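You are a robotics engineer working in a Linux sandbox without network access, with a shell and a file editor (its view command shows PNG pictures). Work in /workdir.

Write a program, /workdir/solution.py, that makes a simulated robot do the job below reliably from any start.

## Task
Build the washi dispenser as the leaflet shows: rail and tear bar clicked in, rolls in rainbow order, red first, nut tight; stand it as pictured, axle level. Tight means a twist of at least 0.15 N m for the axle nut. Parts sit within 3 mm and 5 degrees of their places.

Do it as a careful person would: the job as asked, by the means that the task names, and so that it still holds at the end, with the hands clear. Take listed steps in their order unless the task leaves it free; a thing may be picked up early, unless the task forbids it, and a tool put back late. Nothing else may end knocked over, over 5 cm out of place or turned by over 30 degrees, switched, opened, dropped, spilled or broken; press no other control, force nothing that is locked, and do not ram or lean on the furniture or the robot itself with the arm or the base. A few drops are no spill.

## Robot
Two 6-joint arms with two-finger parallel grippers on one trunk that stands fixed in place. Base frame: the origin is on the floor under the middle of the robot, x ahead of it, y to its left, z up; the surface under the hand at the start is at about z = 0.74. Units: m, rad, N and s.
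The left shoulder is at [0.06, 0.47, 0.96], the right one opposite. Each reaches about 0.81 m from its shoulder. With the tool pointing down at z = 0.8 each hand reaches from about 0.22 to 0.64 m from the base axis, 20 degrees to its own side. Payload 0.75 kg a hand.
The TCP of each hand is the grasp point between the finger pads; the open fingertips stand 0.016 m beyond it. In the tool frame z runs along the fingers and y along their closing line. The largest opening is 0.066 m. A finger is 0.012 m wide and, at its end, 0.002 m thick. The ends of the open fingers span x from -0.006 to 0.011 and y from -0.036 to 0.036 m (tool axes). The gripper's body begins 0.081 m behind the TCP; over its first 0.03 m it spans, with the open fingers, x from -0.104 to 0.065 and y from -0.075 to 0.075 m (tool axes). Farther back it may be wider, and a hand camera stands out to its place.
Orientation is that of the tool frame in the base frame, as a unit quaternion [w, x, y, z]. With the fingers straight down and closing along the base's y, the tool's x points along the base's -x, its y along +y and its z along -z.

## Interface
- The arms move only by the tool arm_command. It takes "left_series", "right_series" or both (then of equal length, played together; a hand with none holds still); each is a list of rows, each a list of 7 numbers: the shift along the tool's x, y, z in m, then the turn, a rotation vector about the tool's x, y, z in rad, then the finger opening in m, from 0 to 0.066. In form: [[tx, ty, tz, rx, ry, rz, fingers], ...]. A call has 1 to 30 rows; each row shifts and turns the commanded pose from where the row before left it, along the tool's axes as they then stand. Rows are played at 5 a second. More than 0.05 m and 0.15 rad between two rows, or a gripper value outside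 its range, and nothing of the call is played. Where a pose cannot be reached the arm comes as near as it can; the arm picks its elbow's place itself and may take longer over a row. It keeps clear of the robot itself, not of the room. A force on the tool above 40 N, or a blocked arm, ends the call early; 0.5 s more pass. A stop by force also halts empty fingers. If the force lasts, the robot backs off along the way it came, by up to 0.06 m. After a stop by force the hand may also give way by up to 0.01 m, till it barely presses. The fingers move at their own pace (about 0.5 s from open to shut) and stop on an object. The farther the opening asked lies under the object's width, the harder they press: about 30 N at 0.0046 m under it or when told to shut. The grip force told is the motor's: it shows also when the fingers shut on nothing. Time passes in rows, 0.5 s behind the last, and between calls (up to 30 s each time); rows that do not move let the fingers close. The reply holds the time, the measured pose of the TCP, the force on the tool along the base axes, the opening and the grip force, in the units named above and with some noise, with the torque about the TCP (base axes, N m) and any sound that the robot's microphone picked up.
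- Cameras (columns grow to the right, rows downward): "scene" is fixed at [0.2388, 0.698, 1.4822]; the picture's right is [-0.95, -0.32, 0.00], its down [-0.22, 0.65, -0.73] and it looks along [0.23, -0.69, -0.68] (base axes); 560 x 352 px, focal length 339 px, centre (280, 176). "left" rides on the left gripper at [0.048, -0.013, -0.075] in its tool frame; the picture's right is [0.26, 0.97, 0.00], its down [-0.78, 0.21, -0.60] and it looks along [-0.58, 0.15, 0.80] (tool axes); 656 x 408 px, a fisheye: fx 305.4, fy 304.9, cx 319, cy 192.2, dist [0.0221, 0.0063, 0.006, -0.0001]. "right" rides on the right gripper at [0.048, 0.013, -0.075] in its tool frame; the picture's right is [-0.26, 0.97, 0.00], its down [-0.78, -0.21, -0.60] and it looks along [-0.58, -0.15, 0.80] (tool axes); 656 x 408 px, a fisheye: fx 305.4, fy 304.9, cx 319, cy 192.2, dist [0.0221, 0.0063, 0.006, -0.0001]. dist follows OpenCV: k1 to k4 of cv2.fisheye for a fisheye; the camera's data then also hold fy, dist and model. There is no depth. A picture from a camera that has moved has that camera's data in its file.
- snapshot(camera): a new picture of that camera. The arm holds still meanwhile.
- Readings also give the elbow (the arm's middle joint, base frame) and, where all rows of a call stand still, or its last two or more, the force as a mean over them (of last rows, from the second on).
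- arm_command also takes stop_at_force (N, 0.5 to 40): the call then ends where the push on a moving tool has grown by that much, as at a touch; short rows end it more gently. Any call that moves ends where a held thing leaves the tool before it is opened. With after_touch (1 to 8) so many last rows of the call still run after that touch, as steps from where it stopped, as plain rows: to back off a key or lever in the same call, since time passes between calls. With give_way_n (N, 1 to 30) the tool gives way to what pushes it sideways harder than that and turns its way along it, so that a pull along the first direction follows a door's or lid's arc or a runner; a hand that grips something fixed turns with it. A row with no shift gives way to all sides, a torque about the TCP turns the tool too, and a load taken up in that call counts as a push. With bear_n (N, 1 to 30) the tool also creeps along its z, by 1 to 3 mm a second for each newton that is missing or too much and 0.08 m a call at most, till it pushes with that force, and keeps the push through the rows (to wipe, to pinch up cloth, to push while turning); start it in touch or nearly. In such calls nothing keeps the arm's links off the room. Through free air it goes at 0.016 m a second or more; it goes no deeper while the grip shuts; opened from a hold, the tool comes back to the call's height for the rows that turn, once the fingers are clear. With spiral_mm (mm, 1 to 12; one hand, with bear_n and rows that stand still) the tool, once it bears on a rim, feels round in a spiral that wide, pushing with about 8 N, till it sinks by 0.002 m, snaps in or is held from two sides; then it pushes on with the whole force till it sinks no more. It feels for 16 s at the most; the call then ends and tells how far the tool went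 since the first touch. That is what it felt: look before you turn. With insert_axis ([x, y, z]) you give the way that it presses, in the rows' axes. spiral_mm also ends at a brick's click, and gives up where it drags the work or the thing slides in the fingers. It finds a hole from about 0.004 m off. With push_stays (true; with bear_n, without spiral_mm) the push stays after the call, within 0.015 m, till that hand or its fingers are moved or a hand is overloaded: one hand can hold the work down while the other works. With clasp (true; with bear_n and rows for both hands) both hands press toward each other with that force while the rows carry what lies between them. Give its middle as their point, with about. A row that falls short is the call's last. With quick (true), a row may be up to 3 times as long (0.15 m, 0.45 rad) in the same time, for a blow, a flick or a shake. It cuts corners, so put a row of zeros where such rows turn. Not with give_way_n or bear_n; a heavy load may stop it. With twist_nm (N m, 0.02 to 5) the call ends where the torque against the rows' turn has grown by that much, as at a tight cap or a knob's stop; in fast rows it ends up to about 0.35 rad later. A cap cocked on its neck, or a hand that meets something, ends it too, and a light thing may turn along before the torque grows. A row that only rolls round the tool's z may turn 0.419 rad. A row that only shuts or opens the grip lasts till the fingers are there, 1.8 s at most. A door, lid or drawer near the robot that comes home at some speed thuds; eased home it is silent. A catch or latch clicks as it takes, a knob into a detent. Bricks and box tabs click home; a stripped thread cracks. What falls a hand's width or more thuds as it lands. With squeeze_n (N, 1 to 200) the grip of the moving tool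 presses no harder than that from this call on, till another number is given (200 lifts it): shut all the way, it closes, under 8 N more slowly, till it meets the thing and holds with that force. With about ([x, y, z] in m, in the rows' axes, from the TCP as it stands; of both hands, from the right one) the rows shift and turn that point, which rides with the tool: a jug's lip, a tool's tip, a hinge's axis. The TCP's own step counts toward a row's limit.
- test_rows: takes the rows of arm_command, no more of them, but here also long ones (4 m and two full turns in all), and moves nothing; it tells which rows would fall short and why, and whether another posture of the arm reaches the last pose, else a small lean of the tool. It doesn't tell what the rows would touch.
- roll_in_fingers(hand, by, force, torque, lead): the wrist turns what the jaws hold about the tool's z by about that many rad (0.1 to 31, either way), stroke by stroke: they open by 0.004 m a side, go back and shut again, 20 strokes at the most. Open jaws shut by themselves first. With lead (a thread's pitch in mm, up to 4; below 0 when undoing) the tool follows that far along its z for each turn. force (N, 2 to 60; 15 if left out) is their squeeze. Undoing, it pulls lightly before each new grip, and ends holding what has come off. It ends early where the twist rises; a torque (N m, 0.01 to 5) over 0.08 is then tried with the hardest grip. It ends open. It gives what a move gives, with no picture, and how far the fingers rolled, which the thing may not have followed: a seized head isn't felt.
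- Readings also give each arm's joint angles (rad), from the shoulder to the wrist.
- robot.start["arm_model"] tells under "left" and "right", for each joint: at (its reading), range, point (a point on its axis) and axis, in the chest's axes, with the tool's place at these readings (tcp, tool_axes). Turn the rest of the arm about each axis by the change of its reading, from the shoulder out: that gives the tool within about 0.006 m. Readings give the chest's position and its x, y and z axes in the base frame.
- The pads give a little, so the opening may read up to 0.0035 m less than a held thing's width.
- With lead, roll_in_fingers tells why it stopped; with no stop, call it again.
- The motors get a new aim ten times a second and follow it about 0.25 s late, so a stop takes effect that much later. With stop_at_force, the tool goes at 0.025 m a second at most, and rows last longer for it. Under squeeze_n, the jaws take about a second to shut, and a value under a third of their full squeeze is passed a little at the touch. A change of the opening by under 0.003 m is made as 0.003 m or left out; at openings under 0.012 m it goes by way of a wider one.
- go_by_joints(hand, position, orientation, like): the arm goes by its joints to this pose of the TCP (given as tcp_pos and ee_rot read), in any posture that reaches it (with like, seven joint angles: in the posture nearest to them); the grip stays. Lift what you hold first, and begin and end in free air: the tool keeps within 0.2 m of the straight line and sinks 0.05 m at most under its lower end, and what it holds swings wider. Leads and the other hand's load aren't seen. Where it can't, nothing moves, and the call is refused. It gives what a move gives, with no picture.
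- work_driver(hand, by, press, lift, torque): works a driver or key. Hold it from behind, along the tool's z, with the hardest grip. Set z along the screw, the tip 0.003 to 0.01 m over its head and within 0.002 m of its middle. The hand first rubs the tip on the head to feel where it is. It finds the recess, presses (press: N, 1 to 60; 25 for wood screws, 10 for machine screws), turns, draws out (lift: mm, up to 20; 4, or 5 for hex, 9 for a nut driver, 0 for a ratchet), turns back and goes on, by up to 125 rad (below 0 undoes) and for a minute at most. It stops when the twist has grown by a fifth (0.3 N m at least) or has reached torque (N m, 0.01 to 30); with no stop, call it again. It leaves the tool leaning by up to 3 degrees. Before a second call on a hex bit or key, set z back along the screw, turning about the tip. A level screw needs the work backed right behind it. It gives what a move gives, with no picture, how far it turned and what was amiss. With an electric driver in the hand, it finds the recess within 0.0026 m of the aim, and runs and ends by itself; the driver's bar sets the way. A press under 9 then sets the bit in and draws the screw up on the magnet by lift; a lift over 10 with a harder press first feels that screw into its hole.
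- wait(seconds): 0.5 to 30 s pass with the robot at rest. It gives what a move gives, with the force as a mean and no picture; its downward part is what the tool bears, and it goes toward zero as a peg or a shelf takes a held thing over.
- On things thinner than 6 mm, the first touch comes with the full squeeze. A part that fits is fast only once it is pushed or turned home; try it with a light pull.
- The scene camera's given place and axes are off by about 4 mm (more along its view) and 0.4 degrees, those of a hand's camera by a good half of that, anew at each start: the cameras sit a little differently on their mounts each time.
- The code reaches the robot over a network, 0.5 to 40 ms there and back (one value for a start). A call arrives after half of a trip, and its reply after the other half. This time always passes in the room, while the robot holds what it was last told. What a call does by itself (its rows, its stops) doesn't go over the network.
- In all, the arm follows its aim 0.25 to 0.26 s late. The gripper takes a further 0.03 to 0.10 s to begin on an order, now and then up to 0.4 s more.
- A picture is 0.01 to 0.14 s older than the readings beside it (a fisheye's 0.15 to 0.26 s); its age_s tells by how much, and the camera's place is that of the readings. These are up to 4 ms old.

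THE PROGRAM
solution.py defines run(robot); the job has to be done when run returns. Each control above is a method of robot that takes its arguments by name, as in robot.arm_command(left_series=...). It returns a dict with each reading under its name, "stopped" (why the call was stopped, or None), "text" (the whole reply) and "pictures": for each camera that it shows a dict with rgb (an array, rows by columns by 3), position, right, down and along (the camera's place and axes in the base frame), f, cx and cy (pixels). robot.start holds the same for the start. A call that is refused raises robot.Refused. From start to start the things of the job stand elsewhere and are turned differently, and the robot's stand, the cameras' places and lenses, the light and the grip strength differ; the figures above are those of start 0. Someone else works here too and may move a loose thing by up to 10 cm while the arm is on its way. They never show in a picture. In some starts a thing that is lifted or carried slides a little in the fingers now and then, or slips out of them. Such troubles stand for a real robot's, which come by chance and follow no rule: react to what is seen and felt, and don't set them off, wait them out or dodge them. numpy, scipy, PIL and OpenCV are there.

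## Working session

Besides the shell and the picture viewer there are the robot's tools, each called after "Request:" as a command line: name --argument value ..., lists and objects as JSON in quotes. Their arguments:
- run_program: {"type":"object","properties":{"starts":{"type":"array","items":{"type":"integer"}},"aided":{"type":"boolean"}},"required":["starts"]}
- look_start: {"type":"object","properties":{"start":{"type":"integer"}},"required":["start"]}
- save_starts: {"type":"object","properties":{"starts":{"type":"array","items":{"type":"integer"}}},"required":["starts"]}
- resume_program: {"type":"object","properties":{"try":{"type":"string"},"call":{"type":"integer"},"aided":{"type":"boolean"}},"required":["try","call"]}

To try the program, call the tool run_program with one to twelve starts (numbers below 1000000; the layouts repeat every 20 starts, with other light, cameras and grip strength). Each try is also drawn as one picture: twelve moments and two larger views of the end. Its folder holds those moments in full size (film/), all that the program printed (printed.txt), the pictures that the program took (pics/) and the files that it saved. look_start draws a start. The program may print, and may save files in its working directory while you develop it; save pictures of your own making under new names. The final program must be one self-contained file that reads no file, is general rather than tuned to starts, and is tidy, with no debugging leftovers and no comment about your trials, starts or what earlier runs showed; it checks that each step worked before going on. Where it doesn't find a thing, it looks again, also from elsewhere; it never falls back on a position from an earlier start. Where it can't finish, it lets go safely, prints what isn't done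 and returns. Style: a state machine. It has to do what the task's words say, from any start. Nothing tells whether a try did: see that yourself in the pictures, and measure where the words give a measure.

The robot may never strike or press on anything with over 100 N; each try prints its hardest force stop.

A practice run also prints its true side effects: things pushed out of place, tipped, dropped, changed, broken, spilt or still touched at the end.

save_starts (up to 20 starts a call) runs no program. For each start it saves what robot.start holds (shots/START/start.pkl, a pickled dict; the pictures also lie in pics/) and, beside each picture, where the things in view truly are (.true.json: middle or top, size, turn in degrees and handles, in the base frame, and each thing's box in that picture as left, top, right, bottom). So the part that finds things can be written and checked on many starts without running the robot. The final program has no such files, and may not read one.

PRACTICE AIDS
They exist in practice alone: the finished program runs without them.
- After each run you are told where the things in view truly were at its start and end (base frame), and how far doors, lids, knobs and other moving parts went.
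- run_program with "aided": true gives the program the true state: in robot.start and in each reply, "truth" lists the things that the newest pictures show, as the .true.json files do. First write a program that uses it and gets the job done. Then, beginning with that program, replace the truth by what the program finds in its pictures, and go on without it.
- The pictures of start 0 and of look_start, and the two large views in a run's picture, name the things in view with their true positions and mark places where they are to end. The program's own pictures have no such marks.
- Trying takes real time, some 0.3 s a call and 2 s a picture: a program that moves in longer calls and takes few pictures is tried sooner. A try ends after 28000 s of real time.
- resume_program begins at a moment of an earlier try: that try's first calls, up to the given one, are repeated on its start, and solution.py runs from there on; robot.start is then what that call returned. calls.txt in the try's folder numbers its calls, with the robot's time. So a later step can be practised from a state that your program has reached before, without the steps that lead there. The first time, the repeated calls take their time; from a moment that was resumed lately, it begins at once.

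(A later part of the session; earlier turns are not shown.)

View /workdir/view/m_scene0.png

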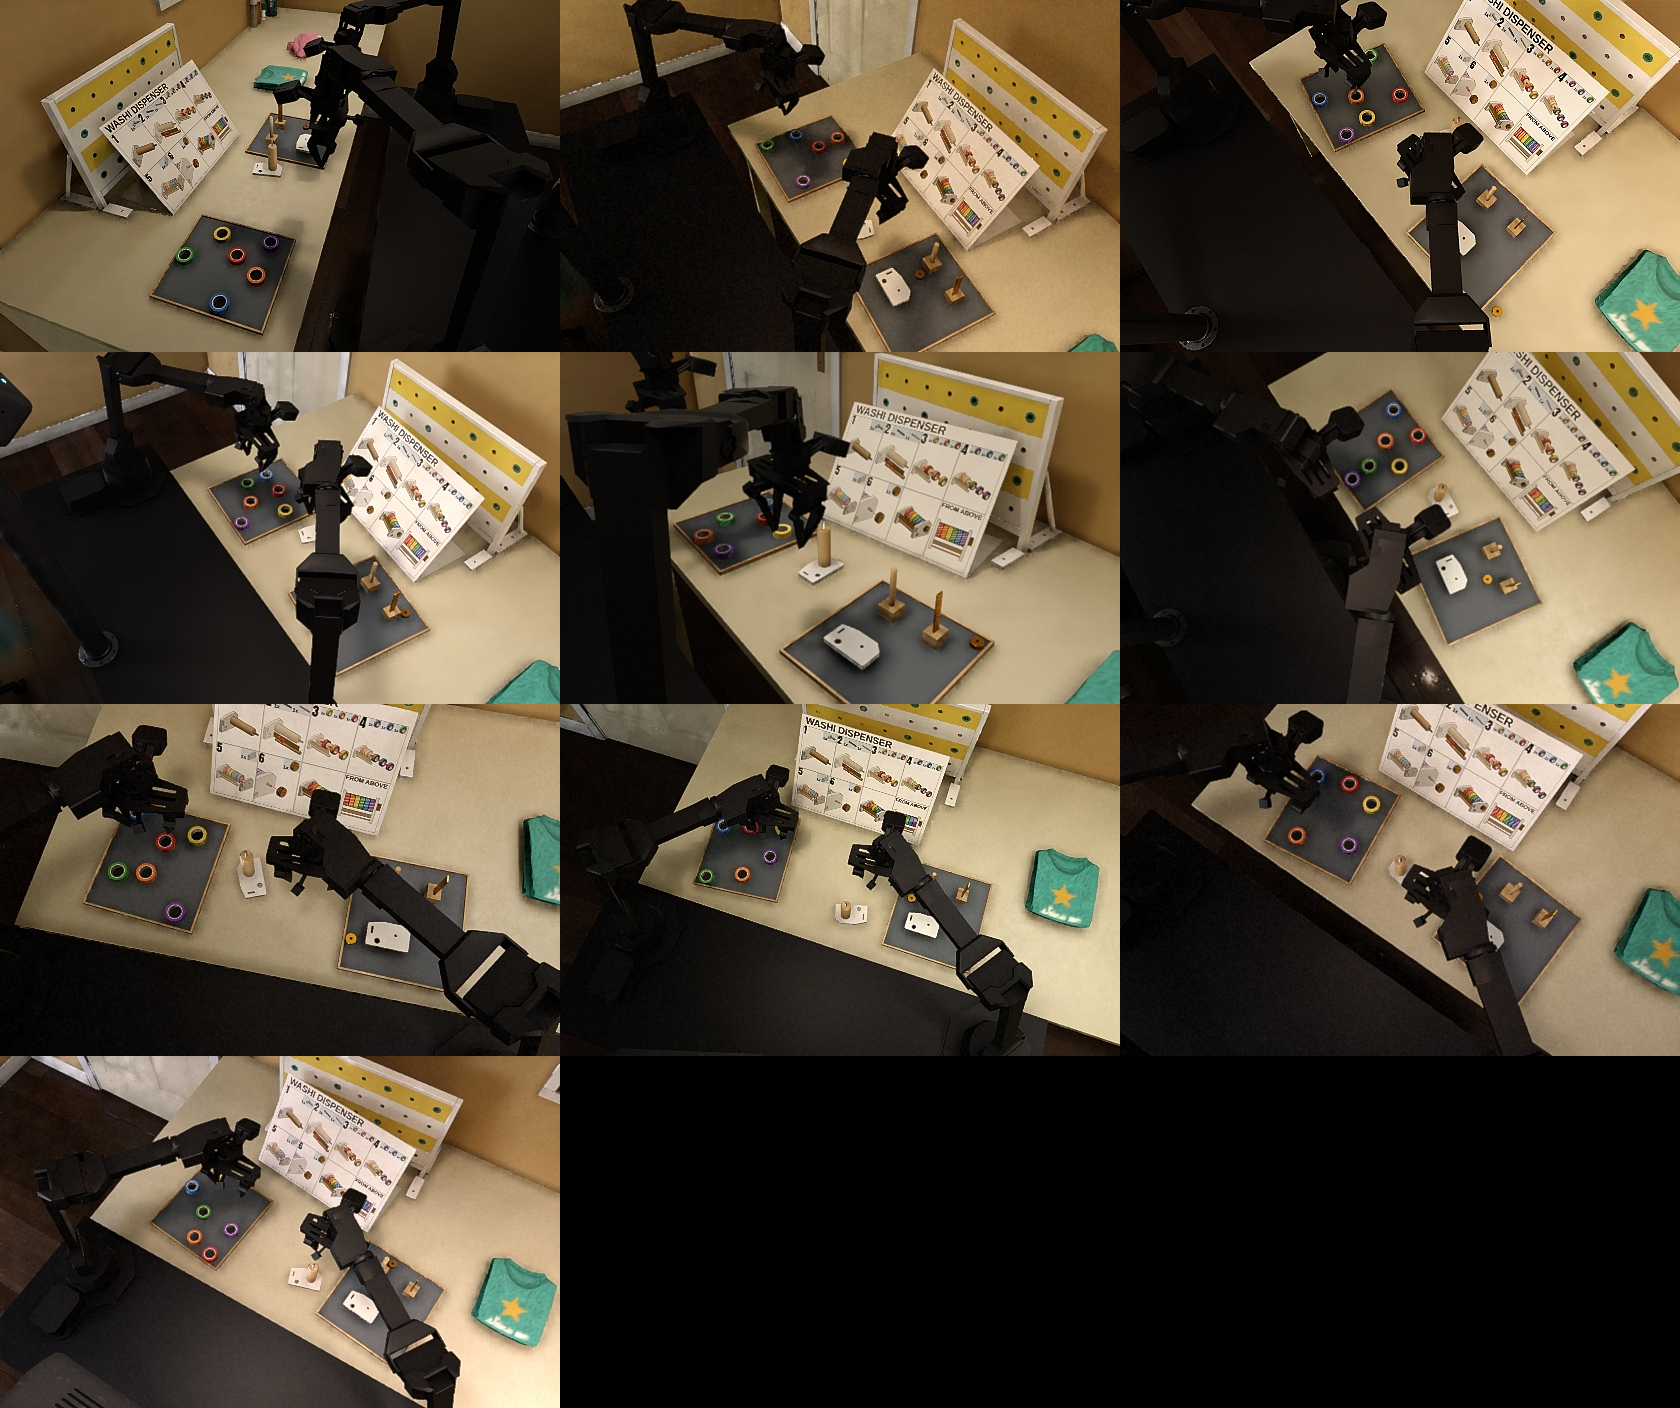

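View /workdir/view/m_scene1.png

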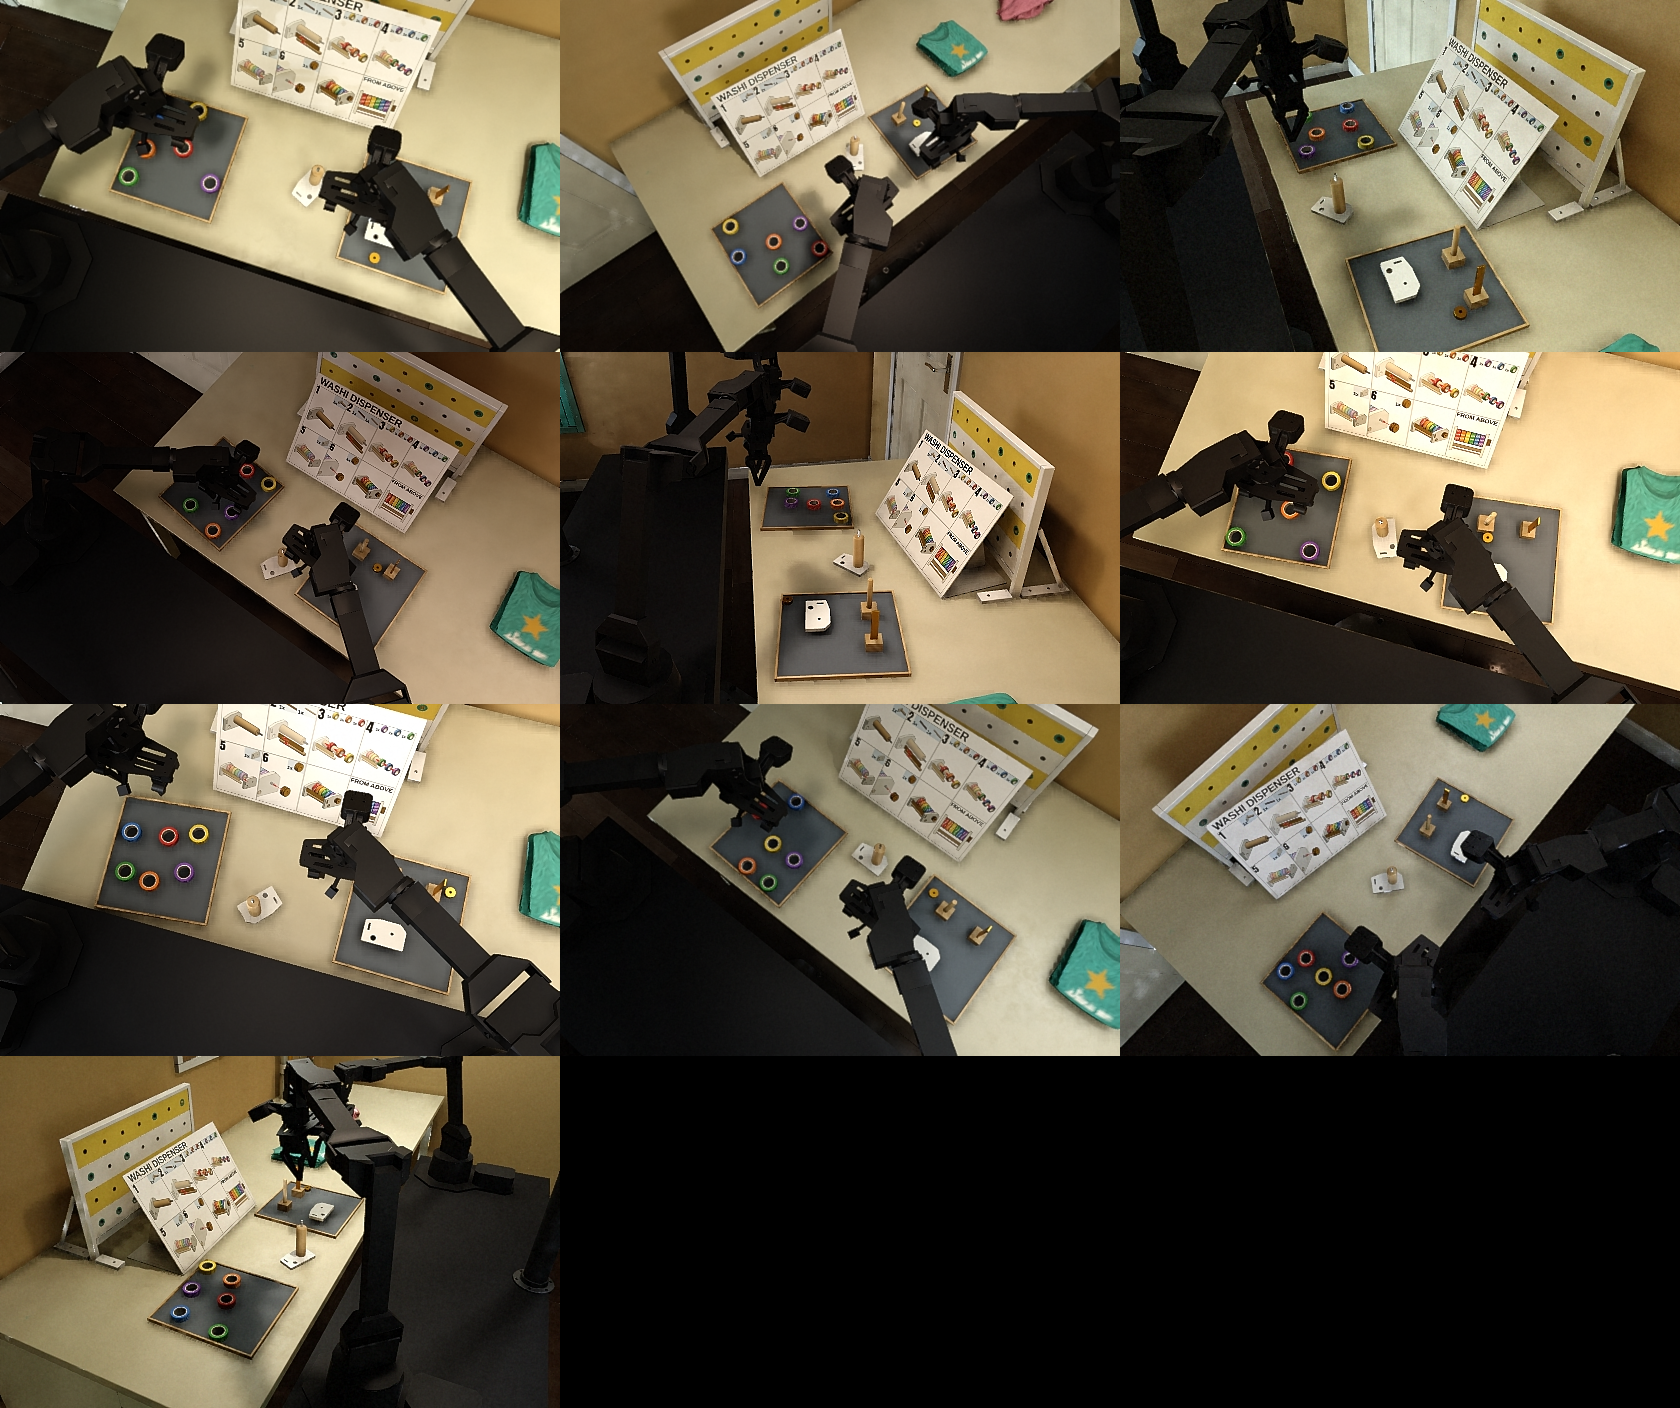

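```bash
cd /workdir; cat > solution.py <<'E'
import numpy as np, pickle, time
from scipy.spatial.transform import Rotation as Rot
def q2R(q): return Rot.from_quat([q[1],q[2],q[3],q[0]]).as_matrix()
DOWN=np.array([[-1,0,0],[0,1,0],[0,0,-1.]])
def Rz(a): return Rot.from_rotvec([0,0,a]).as_matrix()
def Ry(a): return Rot.from_rotvec([0,a,0]).as_matrix()
class Arm:
    def __init__(s,robot,side):
        s.r=robot;s.side=side;s.last=robot.start
        s.p=np.array(s.last[side+'_tcp_pos']);s.R=q2R(s.last[side+'_ee_rot']);s.g=0.066
    def move(s,p,R,g=None,**kw):
        if g is not None: s.g=g
        p=np.array(p,float)
        rv=Rot.from_matrix(s.R.T@R).as_rotvec()
        n=max(1,int(np.ceil(np.linalg.norm(p-s.p)/0.03)),int(np.ceil(np.linalg.norm(rv)/0.12)))
        rows=[];Rc=s.R.copy();d=(p-s.p)/n
        for i in range(n):
            rows.append([*map(float,Rc.T@d),*map(float,rv/n),s.g]);Rc=Rc@Rot.from_rotvec(rv/n).as_matrix()
        rows+= [[0,0,0,0,0,0,s.g]]*2
        t=time.time()
        o=s.r.arm_command(**{s.side+'_series':rows},**kw)
        s.p=p;s.R=R;s.last=o
        Rm=q2R(o[s.side+'_ee_rot'])
        print('move',p,'err',np.round((np.array(o[s.side+'_tcp_pos'])-p)*1000,1),np.round(np.degrees(Rot.from_matrix(Rm@R.T).as_rotvec()),2),o[s.side+'_force'],o['stopped'],list(o.get('pictures',{}).keys()),round(time.time()-t,2))
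        return o
def run(robot):
    print([a for a in dir(robot) if not a.startswith('_')])
    print(robot.start.get('truth'))
    A=Arm(robot,'right');L=Arm(robot,'left')
    o=L.move([0.3,0.35,1.0],DOWN)
    print(o['text']);print(o.keys())
    def snap(c):
        o=robot.snapshot(camera=c); return o
    # leaflet
    for y in (0.0,-0.12):
      for z in (1.0,0.92):
        A.move([0.66 if z==1.0 else 0.63,y,z],Ry(-0.5)@DOWN); o=snap('right')
    print(o['text'],o.keys()); print(o.get('truth'))
    A.move([0.53,-0.073,0.95],DOWN)
    A.move([0.55,-0.073,0.89],DOWN); snap('right')
    A.move([0.59,-0.073,0.89],DOWN); snap('right')
    A.move([0.50,-0.073,0.89],DOWN); snap('right')
    A.move([0.47,-0.227,0.89],DOWN); snap('right')
    A.move([0.46,-0.227,0.81],DOWN); snap('right')
    A.move([0.46,-0.227,0.89],DOWN)
    A.move([0.476,-0.334,0.89],DOWN)
    A.move([0.476,-0.334,0.80],DOWN); snap('right')
    A.move([0.476,-0.334,0.89],DOWN)
    A.move([0.57,-0.311,0.89],DOWN); snap('right')
    A.move([0.57,-0.213,0.89],DOWN); snap('right')
    A.move([0.57,-0.213,0.92],DOWN,0.0); snap('right');snap('scene')
E
```

```text
(no output)
```

Request:
run_program --starts '[0]' --aided true

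```text
start 0: the program ran to its end; ended at 30 s after 32 calls; force stops 0; side effects: none; picture: runs/003_start0/film.png
truly, at the start (base frame, m): dispenser axle middle [0.535, -0.073, 0.8], turned -170.0 degrees; red striped washi roll middle [0.493, 0.269, 0.753], turned 5.0 degrees; orange striped washi roll middle [0.427, 0.307, 0.753], turned -69.0 degrees; yellow striped washi roll middle [0.558, 0.22, 0.753], turned 90.0 degrees; green striped washi roll middle [0.618, 0.31, 0.753], turned 14.0 degrees; blue striped washi roll middle [0.481, 0.396, 0.753], turned -123.0 degrees; purple striped washi roll middle [0.427, 0.206, 0.753], turned 68.0 degrees; end plate middle [0.45, -0.227, 0.762], turned -90.0 degrees; tear bar middle [0.57, -0.311, 0.8], turned -90.0 degrees; foot rail middle [0.57, -0.213, 0.8], turned -90.0 degrees; axle nut middle [0.476, -0.334, 0.751], turned -134.0 degrees; dispenser parts tray middle [0.5, -0.263, 0.755], turned -90.0 degrees; tape tray middle [0.507, 0.298, 0.745], turned -90.0 degrees
truly, at the end (base frame, m): dispenser axle middle [0.535, -0.073, 0.8], turned -170.0 degrees; red striped washi roll middle [0.493, 0.269, 0.753], turned 5.0 degrees; orange striped washi roll middle [0.427, 0.307, 0.753], turned -69.0 degrees; yellow striped washi roll middle [0.558, 0.22, 0.753], turned 90.0 degrees; green striped washi roll middle [0.618, 0.31, 0.753], turned 14.0 degrees; blue striped washi roll middle [0.481, 0.396, 0.753], turned -123.0 degrees; purple striped washi roll middle [0.427, 0.206, 0.753], turned 68.0 degrees; end plate middle [0.45, -0.227, 0.762], turned -90.0 degrees; tear bar middle [0.57, -0.311, 0.8], turned -90.0 degrees; foot rail middle [0.57, -0.213, 0.8], turned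 -90.0 degrees; axle nut middle [0.476, -0.334, 0.751], turned -134.0 degrees; dispenser parts tray middle [0.5, -0.263, 0.755], turned -90.0 degrees; tape tray middle [0.507, 0.298, 0.745], turned -90.0 degrees
hi roll', 'centre': [0.427, 0.206, 0.753], 'size': [0.044, 0.044, 0.015], 'yaw': 68.0, 'tilt': 0, 'foot_top_z': [0.746, 0.761]}, {'name': 'end plate', 'centre': [0.45, -0.227, 0.762], 'size': [0.092, 0.056, 0.009], 'yaw': -90.0, 'tilt': 0, 'foot_top_z': [0.758, 0.767]}, {'name': 'tear bar', 'centre': [0.57, -0.311, 0.8], 'size': [0.004, 0.016, 0.108], 'yaw': -90.0, 'tilt': 1, 'foot_top_z': [0.746, 0.854]}, {'name': 'foot rail', 'centre': [0.57, -0.213, 0.8], 'size': [0.012, 0.012, 0.108], 'yaw': -90.0, 'tilt': 0, 'foot_top_z': [0.746, 0.854]}, {'name': 'axle nut', 'centre': [0.476, -0.334, 0.751], 'size': [0.024, 0.024, 0.011], 'yaw': -134.0, 'tilt': 0, 'foot_top_z': [0.746, 0.757]}, {'name': 'dispenser parts tray', 'centre': [0.5, -0.263, 0.755], 'size': [0.26, 0.28, 0.031], 'yaw': -90.0, 'tilt': 0, 'foot_top_z': [0.74, 0.771]}, {'name': 'tape tray', 'centre': [0.507, 0.298, 0.745], 'size': [0.26, 0.28, 0.011], 'yaw': -90.0, 'tilt': 0, 'foot_top_z': [0.74, 0.751]}, {'name': 'dispenser leaflet', 'centre': [0.809, -0.021, 0.873], 'size': [0.42, 0.193, 0.265], 'yaw': -93.0, 'tilt': 0, 'foot_top_z': [0.74, 1.005]}]
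move [ 0.53  -0.073  0.95 ] err [-193.6  -72.9   55.2] [-0.34 16.1   0.11] [-5.2, -6.9, -3.0] None [] 1.01
move [ 0.55  -0.073  0.89 ] err [-210.1  -69.1   55.5] [ 0.   15.63  0.  ] [0.8, 0.9, 3.1] None [] 1.22
move [ 0.59  -0.073  0.89 ] err [-214.2  -72.3   40.7] [-0.46 16.32 -0.11] [-6.5, -5.3, -2.2] None [] 0.71
move [ 0.5   -0.073  0.89 ] err [-206.   -71.    61.3] [-0.8  16.44  0.23] [5.7, 5.6, 0.0] None [] 0.92
move [ 0.47  -0.227  0.89 ] err [-207.   -68.5   74.4] [-0.23 16.21  0.11] [4.0, 3.8, -0.6] None [] 1.19
move [ 0.46  -0.227  0.81 ] err [-225.9  -70.8   84.8] [ 0.23 15.51  0.11] [1.2, -1.0, 2.5] None [] 0.9
move [ 0.46  -0.227  0.89 ] err [-209.3  -71.4   73.3] [-0.58 16.91  0.69] [0.3, 0.4, -4.2] None [] 0.8
move [ 0.476 -0.334  0.89 ] err [-207.3  -69.3   73. ] [ 0.23 16.1   0.  ] [4.8, 2.1, -0.1] None [] 0.92
move [ 0.476 -0.334  0.8  ] err [-229.2  -70.2   80.5] [ 0.34 15.51 -0.46] [0.7, -0.1, 1.3] None [] 0.81
move [ 0.476 -0.334  0.89 ] err [-211.3  -70.2   69. ] [ 0.12 17.02  0.23] [0.0, 0.1, -2.7] None [] 0.76
move [ 0.57  -0.311  0.89 ] err [-215.3  -71.1   45.7] [ 0.23 16.44  0.  ] [-5.2, -1.0, -1.0] None [] 0.9
move [ 0.57  -0.213  0.89 ] err [-211.2  -72.6   45.5] [-0.11 16.32  0.23] [-5.2, -3.0, -1.2] None [] 0.84
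move [ 0.57  -0.213  0.92 ] err [-204.7  -69.6   42.8] [-0.35 16.79  0.69] [-3.8, -2.0, -1.3] None [] 0.73
```

```bash
cd /workdir; cut -c1-600 runs/003_start0/printed.txt | head -70; ls runs/003_start0 runs/003_start0/pics; cat runs/003_start0/calls.txt | cut -c1-200
```

```text
['Refused', 'start']
[{'name': 'dispenser axle', 'centre': [0.535, -0.073, 0.8], 'size': [0.092, 0.056, 0.121], 'yaw': -170.0, 'tilt': 0, 'foot_top_z': [0.74, 0.861]}, {'name': 'red striped washi roll', 'centre': [0.493, 0.269, 0.753], 'size': [0.044, 0.044, 0.015], 'yaw': 5.0, 'tilt': 0, 'foot_top_z': [0.746, 0.761]}, {'name': 'orange striped washi roll', 'centre': [0.427, 0.307, 0.753], 'size': [0.044, 0.044, 0.015], 'yaw': -69.0, 'tilt': 0, 'foot_top_z': [0.746, 0.761]}, {'name': 'yellow striped washi roll', 'centre': [0.558, 0.22, 0.753], 'size': [0.044, 0.044, 0.015], 'yaw': 90.0, 'tilt': 0, 'foot_top_z': [0.
move [0.3  0.35 1.  ] err [ 0.5 -2.   0.7] [-0.46  0.11  0.  ] [4.5, -4.1, 1.7] None [] 1.25
clock: 2.4
left_tcp_pos: [0.3005, 0.348, 1.0007]
left_ee_rot: [-0.001, 0.0, 1.0, -0.004]
left_force: [4.5, -4.1, 1.7]
left_mean force: [3.84, -2.13, 1.7]
left_wrist_torque: [0.08, 0.05, 0.07]
left_gripper_width: 0.066
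left_grip_force: 0.0
left_joint angles: [0.463, -0.274, 0.0, 2.061, 0.009, 1.353, 0.461]
left_elbow: [0.039, 0.4809, 1.265]
right_tcp_pos: [0.3285, -0.1292, 1.0279]
right_ee_rot: [-0.008, -0.003, 1.0, -0.01]
right_force: [-2.3, -2.9, -2.6]
right_mean force: [-2.41, -3.37, -1.64]
right_wrist_torque: [0.05, 0.0, 0.02]
right_gripper_width: 0.066
right_grip_force: 0.0
right_joint angles: [0.904, 0.276, 0.0, 1.311, 0.0, 1.581, 0.897]
right_elbow: [0.1459, -0.3611, 1.2322]
left joints allow a turn about the tool's z of: [3.491, -2.618]
chest position: [0.0, -0.0, 0.9599]
chest axes: [[1.0, 0.0, 0.0], [0.0, 1.0, 0.0], [0.0, 0.0, 1.0]]
dict_keys(['stopped', 'text', 'clock', 'left_tcp_pos', 'left_ee_rot', 'left_force', 'left_mean force', 'left_wrist_torque', 'left_gripper_width', 'left_grip_force', 'left_joint angles', 'left_elbow', 'right_tcp_pos', 'right_ee_rot', 'right_force', 'right_mean force', 'right_wrist_torque', 'right_gripper_width', 'right_grip_force', 'right_joint angles', 'right_elbow', "left joints allow a turn about the tool's z of", 'chest position', 'chest axes', 'truth', 'pictures'])
move [0.66 0.   1.  ] err [-183.6  -67.8   16. ] [-0.36 16.71  0.03] [-2.9, -3.1, 0.3] None [] 0.97
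move [0.63 0.   0.92] err [-202.   -71.5   17.9] [-1.28 16.94 -0.09] [5.4, 7.3, -0.4] None [] 0.91
move [ 0.66 -0.12  1.  ] err [-182.9  -70.5    9.6] [-0.64 16.94 -0.28] [6.6, 5.0, 0.7] None [] 1.1
move [ 0.63 -0.12  0.92] err [-203.2  -72.1   23.4] [-0.81 16.94 -0.09] [6.6, 4.5, 0.5] None [] 0.9
taken dict_keys(['stopped', 'text', 'taken', 'truth', 'pictures'])
[{'name': 'dispenser axle', 'centre': [0.535, -0.073, 0.8], 'size': [0.092, 0.056, 0.121], 'yaw': -170.0, 'tilt': 0, 'foot_top_z': [0.74, 0.861]}, {'name': 'red striped washi roll', 'centre': [0.493, 0.269, 0.753], 'size': [0.044, 0.044, 0.015], 'yaw': 5.0, 'tilt': 0, 'foot_top_z': [0.746, 0.761]}, {'name': 'orange striped washi roll', 'centre': [0.427, 0.307, 0.753], 'size': [0.044, 0.044, 0.015], 'yaw': -69.0, 'tilt': 0, 'foot_top_z': [0.746, 0.761]}, {'name': 'yellow striped washi roll', 'centre': [0.558, 0.22, 0.753], 'size': [0.044, 0.044, 0.015], 'yaw': 90.0, 'tilt': 0, 'foot_top_z': [0.
move [ 0.53  -0.073  0.95 ] err [-193.6  -72.9   55.2] [-0.34 16.1   0.11] [-5.2, -6.9, -3.0] None [] 1.01
move [ 0.55  -0.073  0.89 ] err [-210.1  -69.1   55.5] [ 0.   15.63  0.  ] [0.8, 0.9, 3.1] None [] 1.22
move [ 0.59  -0.073  0.89 ] err [-214.2  -72.3   40.7] [-0.46 16.32 -0.11] [-6.5, -5.3, -2.2] None [] 0.71
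move [ 0.5   -0.073  0.89 ] err [-206.   -71.    61.3] [-0.8  16.44  0.23] [5.7, 5.6, 0.0] None [] 0.92
move [ 0.47  -0.227  0.89 ] err [-207.   -68.5   74.4] [-0.23 16.21  0.11] [4.0, 3.8, -0.6] None [] 1.19
move [ 0.46  -0.227  0.81 ] err [-225.9  -70.8   84.8] [ 0.23 15.51  0.11] [1.2, -1.0, 2.5] None [] 0.9
move [ 0.46  -0.227  0.89 ] err [-209.3  -71.4   73.3] [-0.58 16.91  0.69] [0.3, 0.4, -4.2] None [] 0.8
move [ 0.476 -0.334  0.89 ] err [-207.3  -69.3   73. ] [ 0.23 16.1   0.  ] [4.8, 2.1, -0.1] None [] 0.92
move [ 0.476 -0.334  0.8  ] err [-229.2  -70.2   80.5] [ 0.34 15.51 -0.46] [0.7, -0.1, 1.3] None [] 0.81
move [ 0.476 -0.334  0.89 ] err [-211.3  -70.2   69. ] [ 0.12 17.02  0.23] [0.0, 0.1, -2.7] None [] 0.76
move [ 0.57  -0.311  0.89 ] err [-215.3  -71.1   45.7] [ 0.23 16.44  0.  ] [-5.2, -1.0, -1.0] None [] 0.9
move [ 0.57  -0.213  0.89 ] err [-211.2  -72.6   45.5] [-0.11 16.32  0.23] [-5.2, -3.0, -1.2] None [] 0.84
move [ 0.57  -0.213  0.92 ] err [-204.7  -69.6   42.8] [-0.35 16.79  0.69] [-3.8, -2.0, -1.3] None [] 0.73
runs/003_start0:
calls.txt
film
film.png
pics
printed.txt
solution.py

runs/003_start0/pics:
000_left.json
000_left.png
000_right.json
000_right.png
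000_scene.json
000_scene.png
003_right.json
003_right.png
006_right.json
006_right.png
008_right.json
008_right.png
010_right.json
010_right.png
014_right.json
014_right.png
016_right.json
016_right.png
018_right.json
018_right.png
021_right.json
021_right.png
023_right.json
023_right.png
028_right.json
028_right.png
031_right.json
031_right.png
033_right.json
033_right.png
036_right.json
036_right.png
037_scene.json
037_scene.png
1 2.4 s arm_command
2 4.1 s arm_command
3 4.1 s snapshot
4 5.8 s arm_command
5 5.8 s snapshot
6 7.7 s arm_command
7 7.7 s snapshot
8 9.3 s arm_command
9 9.3 s snapshot
10 11.2 s arm_command
11 12.7 s arm_command
12 12.7 s snapshot
13 14.0 s arm_command
14 14.0 s snapshot
15 15.6 s arm_command
16 15.6 s snapshot
17 17.7 s arm_command
18 17.7 s snapshot
19 19.2 s arm_command
20 19.2 s snapshot
21 20.7 s arm_command
22 22.4 s arm_command
23 23.9 s arm_command
24 23.9 s snapshot
25 25.5 s arm_command
26 27.2 s arm_command
27 27.2 s snapshot
28 28.9 s arm_command
29 28.9 s snapshot
30 30.2 s arm_command
31 30.2 s snapshot
32 30.2 s snapshot
```

View /workdir/runs/003_start0/film.png

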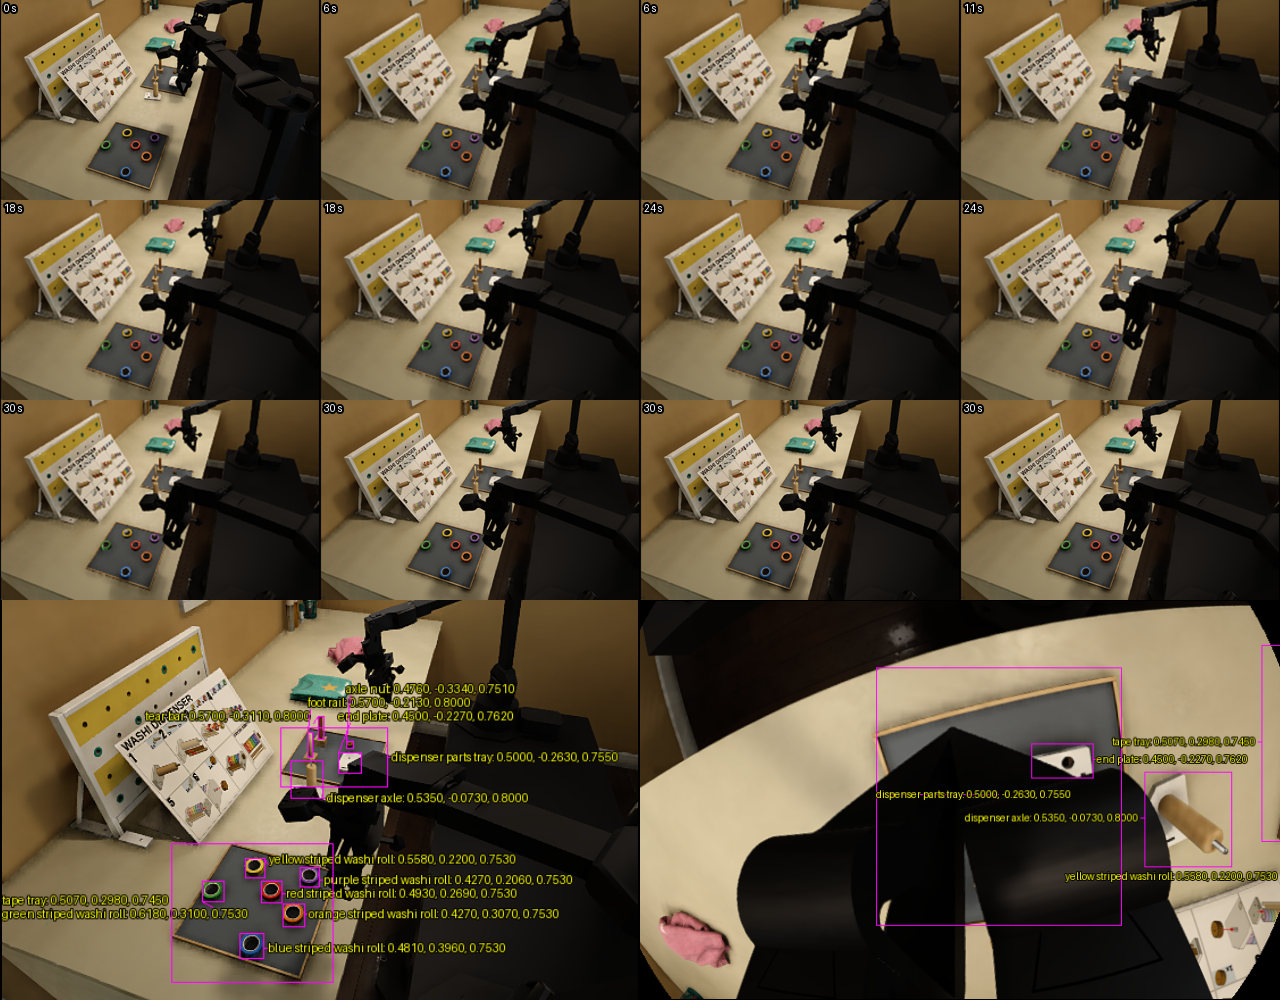

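```bash
cd /workdir; cat > dev/kin.py <<'E'
import numpy as np,pickle
from scipy.spatial.transform import Rotation as Rot
def fk(m,q):
    R=np.eye(3);t=np.zeros(3);pts=[];axs=[]
    for a,p,q0,qi in zip(m['axis'],m['point'],m['at'],q):
        a=np.array(a);p=np.array(p)
        pts.append(R@p+t);axs.append(R@a)
        Ri=Rot.from_rotvec(a*(qi-q0)).as_matrix()
        t=R@(p-Ri@p)+t;R=R@Ri
    return R@np.array(m['tcp'])+t,R@np.array(m['tool_axes']).T,np.array(pts),np.array(axs)
if __name__=='__main__':
  np.set_printoptions(precision=4,suppress=True)
  for s in (0,5):
    d=pickle.load(open(f'shots/{s}/start.pkl','rb'))
    for side in('left','right'):
        m=d['arm_model'][side]
        for x in fk(m,[0]*7): print(x)
E
python3 dev/kin.py
```

```text
[0.1195 0.47   0.7998]
[[ 1.      0.0009 -0.0007]
 [-0.0008  1.      0.    ]
 [ 0.0007 -0.      1.    ]]
[[ 0.06    0.47   -0.0481]
 [ 0.06    0.47    0.    ]
 [ 0.06    0.47    0.    ]
 [ 0.1195  0.47    0.3   ]
 [ 0.1195  0.47    0.5   ]
 [ 0.1195  0.47    0.6   ]
 [ 0.1196  0.47    0.7048]]
[[ 0.      0.     -1.    ]
 [ 0.      1.      0.    ]
 [ 0.      0.      0.    ]
 [ 0.      1.     -0.    ]
 [-0.0001  0.     -1.    ]
 [-0.      1.      0.    ]
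 [-0.0001 -0.     -1.    ]]
[ 0.1194 -0.47    0.7997]
[[ 1.     -0.001  -0.0008]
 [ 0.001   1.      0.    ]
 [ 0.0009  0.0001  1.    ]]
[[ 0.06   -0.47   -0.048 ]
 [ 0.06   -0.47    0.    ]
 [ 0.06   -0.47    0.    ]
 [ 0.1195 -0.47    0.3   ]
 [ 0.1195 -0.47    0.5   ]
 [ 0.1195 -0.47    0.5999]
 [ 0.1195 -0.47    0.7047]]
[[ 0.      0.      1.    ]
 [-0.0001  1.      0.    ]
 [ 0.      0.      0.    ]
 [-0.0001  1.      0.    ]
 [-0.0001 -0.      1.    ]
 [-0.0001  1.      0.    ]
 [ 0.      0.      1.    ]]
[0.1196 0.47   0.7997]
[[ 1.      0.0009 -0.0009]
 [-0.0009  1.     -0.    ]
 [ 0.0009 -0.      1.    ]]
[[ 0.06    0.47   -0.048 ]
 [ 0.06    0.47    0.    ]
 [ 0.06    0.47    0.    ]
 [ 0.1196  0.47    0.3001]
 [ 0.1196  0.4701  0.5   ]
 [ 0.1197  0.47    0.6   ]
 [ 0.1197  0.47    0.7047]]
[[ 0.      0.     -1.    ]
 [ 0.0001  0.9999  0.    ]
 [ 0.      0.      0.    ]
 [ 0.0001  0.9999 -0.    ]
 [-0.0001  0.     -1.    ]
 [ 0.      1.     -0.    ]
 [ 0.0001  0.     -1.    ]]
[ 0.1196 -0.47    0.7997]
[[ 1.     -0.0008 -0.0006]
 [ 0.0009  1.     -0.    ]
 [ 0.0006 -0.      1.    ]]
[[ 0.06   -0.47   -0.0481]
 [ 0.06   -0.47    0.    ]
 [ 0.06   -0.47    0.    ]
 [ 0.1196 -0.47    0.3   ]
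 [ 0.1196 -0.47    0.5   ]
 [ 0.1196 -0.47    0.6   ]
 [ 0.1196 -0.4701  0.7048]]
[[ 0.      0.      1.    ]
 [ 0.      0.9999  0.    ]
 [ 0.      0.      0.    ]
 [ 0.      0.9999  0.    ]
 [ 0.0001 -0.      0.9999]
 [ 0.      0.9999  0.    ]
 [ 0.0002 -0.      1.    ]]
```

```bash
cd /workdir; python3 - <<'E'
s=open('solution.py').read()
s=s[:s.index('def run')]
s=s.replace("        return o\n","        if np.linalg.norm(np.array(o[s.side+'_tcp_pos'])-p)>0.02: print(o['text']); s.p=np.array(o[s.side+'_tcp_pos']); s.R=Rm\n        return o\n")
s+='''
def run(robot):
    A=Arm(robot,'right');L=Arm(robot,'left')
    o=L.move([0.3,0.35,1.0],DOWN)
    pics=[]
    def snap(c):
        o=robot.snapshot(camera=c); pics.append((c,o['pictures'][c],dict(A.last if c!='left' else L.last))); return o
    # leaflet
    for y in (-0.1,0.0):
        A.move([0.50,y,0.93],Ry(-0.7)@DOWN); o=snap('right')
        A.move([0.52,y,0.85],Ry(-0.8)@DOWN); o=snap('right')
    A.move([0.40,-0.05,0.95],DOWN)
    A.move([0.29,0.02,0.90],DOWN); snap('right')
    A.move([0.32,0.02,0.89],Rz(1.0)@DOWN); snap('right')
    A.move([0.26,0.05,0.89],Rz(2.0)@DOWN); snap('right')
    A.move([0.32,-0.228,0.89],DOWN); snap('right')
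    A.move([0.31,-0.228,0.80],DOWN); snap('right')
    A.move([0.31,-0.228,0.89],DOWN)
    A.move([0.42,-0.314,0.885],DOWN); snap('right')
    A.move([0.42,-0.216,0.885],DOWN); snap('right')
    A.move([0.42,-0.216,0.92],DOWN,0.012); snap('right');snap('scene')
    A.move([0.3,-0.35,1.0],DOWN,0.066)
    for y in (0.17,0.07):
        L.move([0.50,y,0.95],Ry(-0.7)@DOWN); o=snap('left')
        L.move([0.56,y,0.97],Ry(-0.8)@DOWN); o=snap('left')
        L.move([0.52,y,0.85],Ry(-0.8)@DOWN); o=snap('left')
    L.move([0.394,0.304,0.9],DOWN); snap('left')
    L.move([0.394,0.304,0.79],DOWN); snap('left')
    L.move([0.394,0.304,0.9],DOWN)
    A.move([0.66,0.0,1.0],DOWN)
    pickle.dump(pics,open('pics.pkl','wb'))
'''
open('solution.py','w').write(s)
E
```

```text
(no output)
```

Request:
run_program --starts '[16]' --aided true

```text
start 16: the program ran to its end; ended at 55 s after 47 calls; force stops 0; side effects: none; picture: runs/004_start16/film.png
truly, at the start (base frame, m): dispenser axle middle [0.292, 0.053, 0.8], turned 136.0 degrees; red striped washi roll middle [0.394, 0.304, 0.753], turned 95.0 degrees; orange striped washi roll middle [0.28, 0.311, 0.753], turned 101.0 degrees; yellow striped washi roll middle [0.418, 0.238, 0.753], turned 122.0 degrees; green striped washi roll middle [0.287, 0.372, 0.753], turned 95.0 degrees; blue striped washi roll middle [0.382, 0.391, 0.753], turned 85.0 degrees; purple striped washi roll middle [0.32, 0.242, 0.753], turned 86.0 degrees; end plate middle [0.302, -0.228, 0.762], turned -91.0 degrees; tear bar middle [0.421, -0.314, 0.8], turned -91.0 degrees; foot rail middle [0.422, -0.216, 0.8], turned -91.0 degrees; axle nut middle [0.435, -0.355, 0.751], turned -151.0 degrees; dispenser parts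 tray middle [0.351, -0.265, 0.755], turned -91.0 degrees; tape tray middle [0.344, 0.299, 0.745], turned -85.0 degrees; dispenser leaflet middle [0.63, 0.031, 0.873], turned -92.0 degrees
truly, at the end (base frame, m): dispenser axle middle [0.292, 0.053, 0.8], turned 136.0 degrees; red striped washi roll middle [0.394, 0.304, 0.753], turned 95.0 degrees; orange striped washi roll middle [0.28, 0.311, 0.753], turned 101.0 degrees; yellow striped washi roll middle [0.418, 0.238, 0.753], turned 122.0 degrees; green striped washi roll middle [0.287, 0.372, 0.753], turned 95.0 degrees; blue striped washi roll middle [0.382, 0.391, 0.753], turned 85.0 degrees; purple striped washi roll middle [0.32, 0.242, 0.753], turned 86.0 degrees; end plate middle [0.302, -0.228, 0.762], turned -91.0 degrees; tear bar middle [0.421, -0.314, 0.8], turned -91.0 degrees; foot rail middle [0.422, -0.216, 0.8], turned -91.0 degrees; axle nut middle [0.435, -0.355, 0.751], turned -151.0 degrees; tape tray middle [0.344, 0.299, 0.745], turned -85.0 degrees; dispenser leaflet middle [0.63, 0.031, 0.873], turned -92.0 degrees; dispenser parts tray middle [0.351, -0.265, 0.755], turned -91.0 degrees
8  0.89 ] err [-1.6  2.6 -2.2] [0.23 0.11 0.8 ] [4.4, 4.6, -0.1] None [] 2.62
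move [ 0.31  -0.228  0.8  ] err [3.6 2.5 5.4] [ 1.03 -0.8   0.34] [0.8, 0.1, 2.4] None [] 1.04
move [ 0.31  -0.228  0.89 ] err [-2.1 -2.5 -5.4] [-0.23  0.46  0.34] [0.5, 0.5, -4.1] None [] 1.03
move [ 0.42  -0.314  0.885] err [-3.8  1.2  1.5] [0.57 0.11 0.23] [-5.0, -1.8, -0.3] None [] 1.34
move [ 0.42  -0.216  0.885] err [-1.4  1.2  1.7] [0.34 0.11 0.23] [-5.0, -3.5, 0.1] None [] 1.16
move [ 0.42  -0.216  0.92 ] err [ -3.    0.1 -10.1] [-0.34  1.26  0.11] [0.2, 0.2, -3.3] None [] 1.06
move [ 0.3  -0.35  1.  ] err [2.  5.6 0.2] [0.46 0.   0.23] [5.0, 2.4, 1.1] None [] 1.26
move [0.5  0.17 0.95] err [-0.1  5.  -1.8] [0.47 0.34 0.05] [-4.0, 4.4, 0.8] None [] 1.69
move [0.56 0.17 0.97] err [-2.4  0.4 -2.8] [0.17 0.3  0.19] [-6.1, 4.6, -0.7] None [] 0.93
move [0.52 0.17 0.85] err [5.  0.3 6.4] [-0.07 -0.47  0.47] [0.9, 0.3, 3.0] None [] 1.48
move [0.5  0.07 0.95] err [ 0.   2.4 -3.1] [ 0.57 -0.13  0.45] [-5.4, 7.5, -0.1] None [] 1.35
move [0.56 0.07 0.97] err [-2.4  0.  -3.2] [0.36 0.3  0.03] [-7.1, 7.0, -0.9] None [] 1.05
move [0.52 0.07 0.85] err [4.7 1.2 3.1] [ 0.17 -0.32  0.19] [0.8, -1.1, 2.4] None [] 1.13
move [0.394 0.304 0.9  ] err [ 1.2 -3.1 -3.8] [-0.11  0.23 -0.11] [4.8, -2.3, -2.1] None [] 1.83
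move [0.394 0.304 0.79 ] err [ 3.1 -4.1  3.7] [-0.46 -0.69 -0.23] [1.4, -0.9, 1.3] None [] 0.82
move [0.394 0.304 0.9  ] err [-4.8  0.2 -7. ] [ 0.23  0.92 -0.23] [-0.2, -1.1, -2.6] None [] 0.99
move [0.66 0.   1.  ] err [-148.  -148.3   -2.3] [0.   0.69 0.23] [-4.3, -4.2, 0.2] None [] 1.83
clock: 55.4
left_tcp_pos: [0.3897, 0.3042, 0.8936]
left_ee_rot: [-0.007, 0.002, 1.0, 0.002]
left_force: [0.1, -1.0, -2.4]
left_wrist_torque: [-0.03, -0.09, 0.0]
left_gripper_width: 0.066
left_grip_force: 0.1
left_joint angles: [0.464, 0.182, 0.0, 1.916, 0.003, 1.058, 0.459]
left_elbow: [0.161, 0.4201, 1.2439]
right_tcp_pos: [0.512, -0.1483, 0.9977]
right_ee_rot: [-0.006, -0.002, 1.0, 0.0]
right_force: [-4.3, -4.2, 0.2]
right_wrist_torque: [0.03, 0.05, 0.11]
right_gripper_width: 0.066
right_grip_force: 0.2
right_joint angles: [0.616, 0.93, 0.0, 0.281, 0.007, 1.941, 0.614]
right_elbow: [0.285, -0.3101, 1.092]
right hand out of reach, approached as far as the arm can: row 10 (row 10: the arm is stretched; short by 0.004 m and 0.0 rad)
right joints allow a turn about the tool's z of: [2.443, -3.665]
chest position: [0.0, 0.0002, 0.9599]
chest axes: [[1.0, 0.0, 0.0], [0.0, 1.0, 0.0], [0.0, 0.0, 1.0]]
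```

```bash
cd /workdir; head -14 runs/004_start16/printed.txt; ls runs/004_start16; python3 - <<'E'
import pickle,cv2,numpy as np
P=pickle.load(open('runs/004_start16/pics.pkl','rb'))
print(len(P))
def m(ix,name,cols=2,s=1.4,flip=False):
    ims=[cv2.resize(P[i][1]['rgb'][::-1,::-1] if flip else P[i][1]['rgb'],None,fx=s,fy=s,interpolation=cv2.INTER_CUBIC) for i in ix]
    cv2.imwrite(f'view/{name}.png',np.vstack([np.hstack(ims[i:i+cols]) for i in range(0,len(ims),cols)])[...,::-1])
m([0,1,2,3,13,15,17,18],'a',flip=True)
m([4,5,6,8,9,10,11,20],'b')
E
```

```text
move [0.3  0.35 1.  ] err [ 0.4 -1.7 -0.8] [ 0.   -0.11 -0.23] [3.3, -2.7, 1.9] None [] 1.18
move [ 0.5  -0.1   0.93] err [-0.6  2.7  6.4] [ 0.62 -0.03 -0.02] [0.8, 0.2, 1.4] None [] 1.13
move [ 0.52 -0.1   0.85] err [0.4 4.9 6.3] [ 0.48 -0.06  0.33] [0.3, 2.0, 2.3] None [] 0.87
move [0.5  0.   0.93] err [ 0.  -0.5  0.9] [ 0.19  0.23 -0.18] [-5.7, -10.9, -2.0] None [] 1.21
move [0.52 0.   0.85] err [-1.8  4.5  4.8] [0.29 0.19 0.49] [-2.7, -2.2, 2.3] None [] 1.0
move [ 0.4  -0.05  0.95] err [ -1.9   1.3 -11.4] [-1.03  0.92  0.11] [1.0, 0.9, -1.5] None [] 1.31
move [0.29 0.02 0.9 ] err [1.  2.5 5.4] [ 0.46 -0.34  0.34] [-0.4, 0.1, 1.8] None [] 1.57
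move [0.32 0.02 0.89] err [-2.2  0.6  1.5] [ 0.05 -0.1   0.09] [-6.1, -9.5, -1.3] None [] 1.51
move [0.26 0.05 0.89] err [ 2.2 -1.6  1.3] [-0.12 -0.19 -0.51] [-4.0, -10.0, -0.5] None [] 1.71
move [ 0.32  -0.228  0.89 ] err [-1.6  2.6 -2.2] [0.23 0.11 0.8 ] [4.4, 4.6, -0.1] None [] 2.62
move [ 0.31  -0.228  0.8  ] err [3.6 2.5 5.4] [ 1.03 -0.8   0.34] [0.8, 0.1, 2.4] None [] 1.04
move [ 0.31  -0.228  0.89 ] err [-2.1 -2.5 -5.4] [-0.23  0.46  0.34] [0.5, 0.5, -4.1] None [] 1.03
move [ 0.42  -0.314  0.885] err [-3.8  1.2  1.5] [0.57 0.11 0.23] [-5.0, -1.8, -0.3] None [] 1.34
move [ 0.42  -0.216  0.885] err [-1.4  1.2  1.7] [0.34 0.11 0.23] [-5.0, -3.5, 0.1] None [] 1.16
calls.txt
film
film.png
pics
pics.pkl
printed.txt
solution.py
21
```

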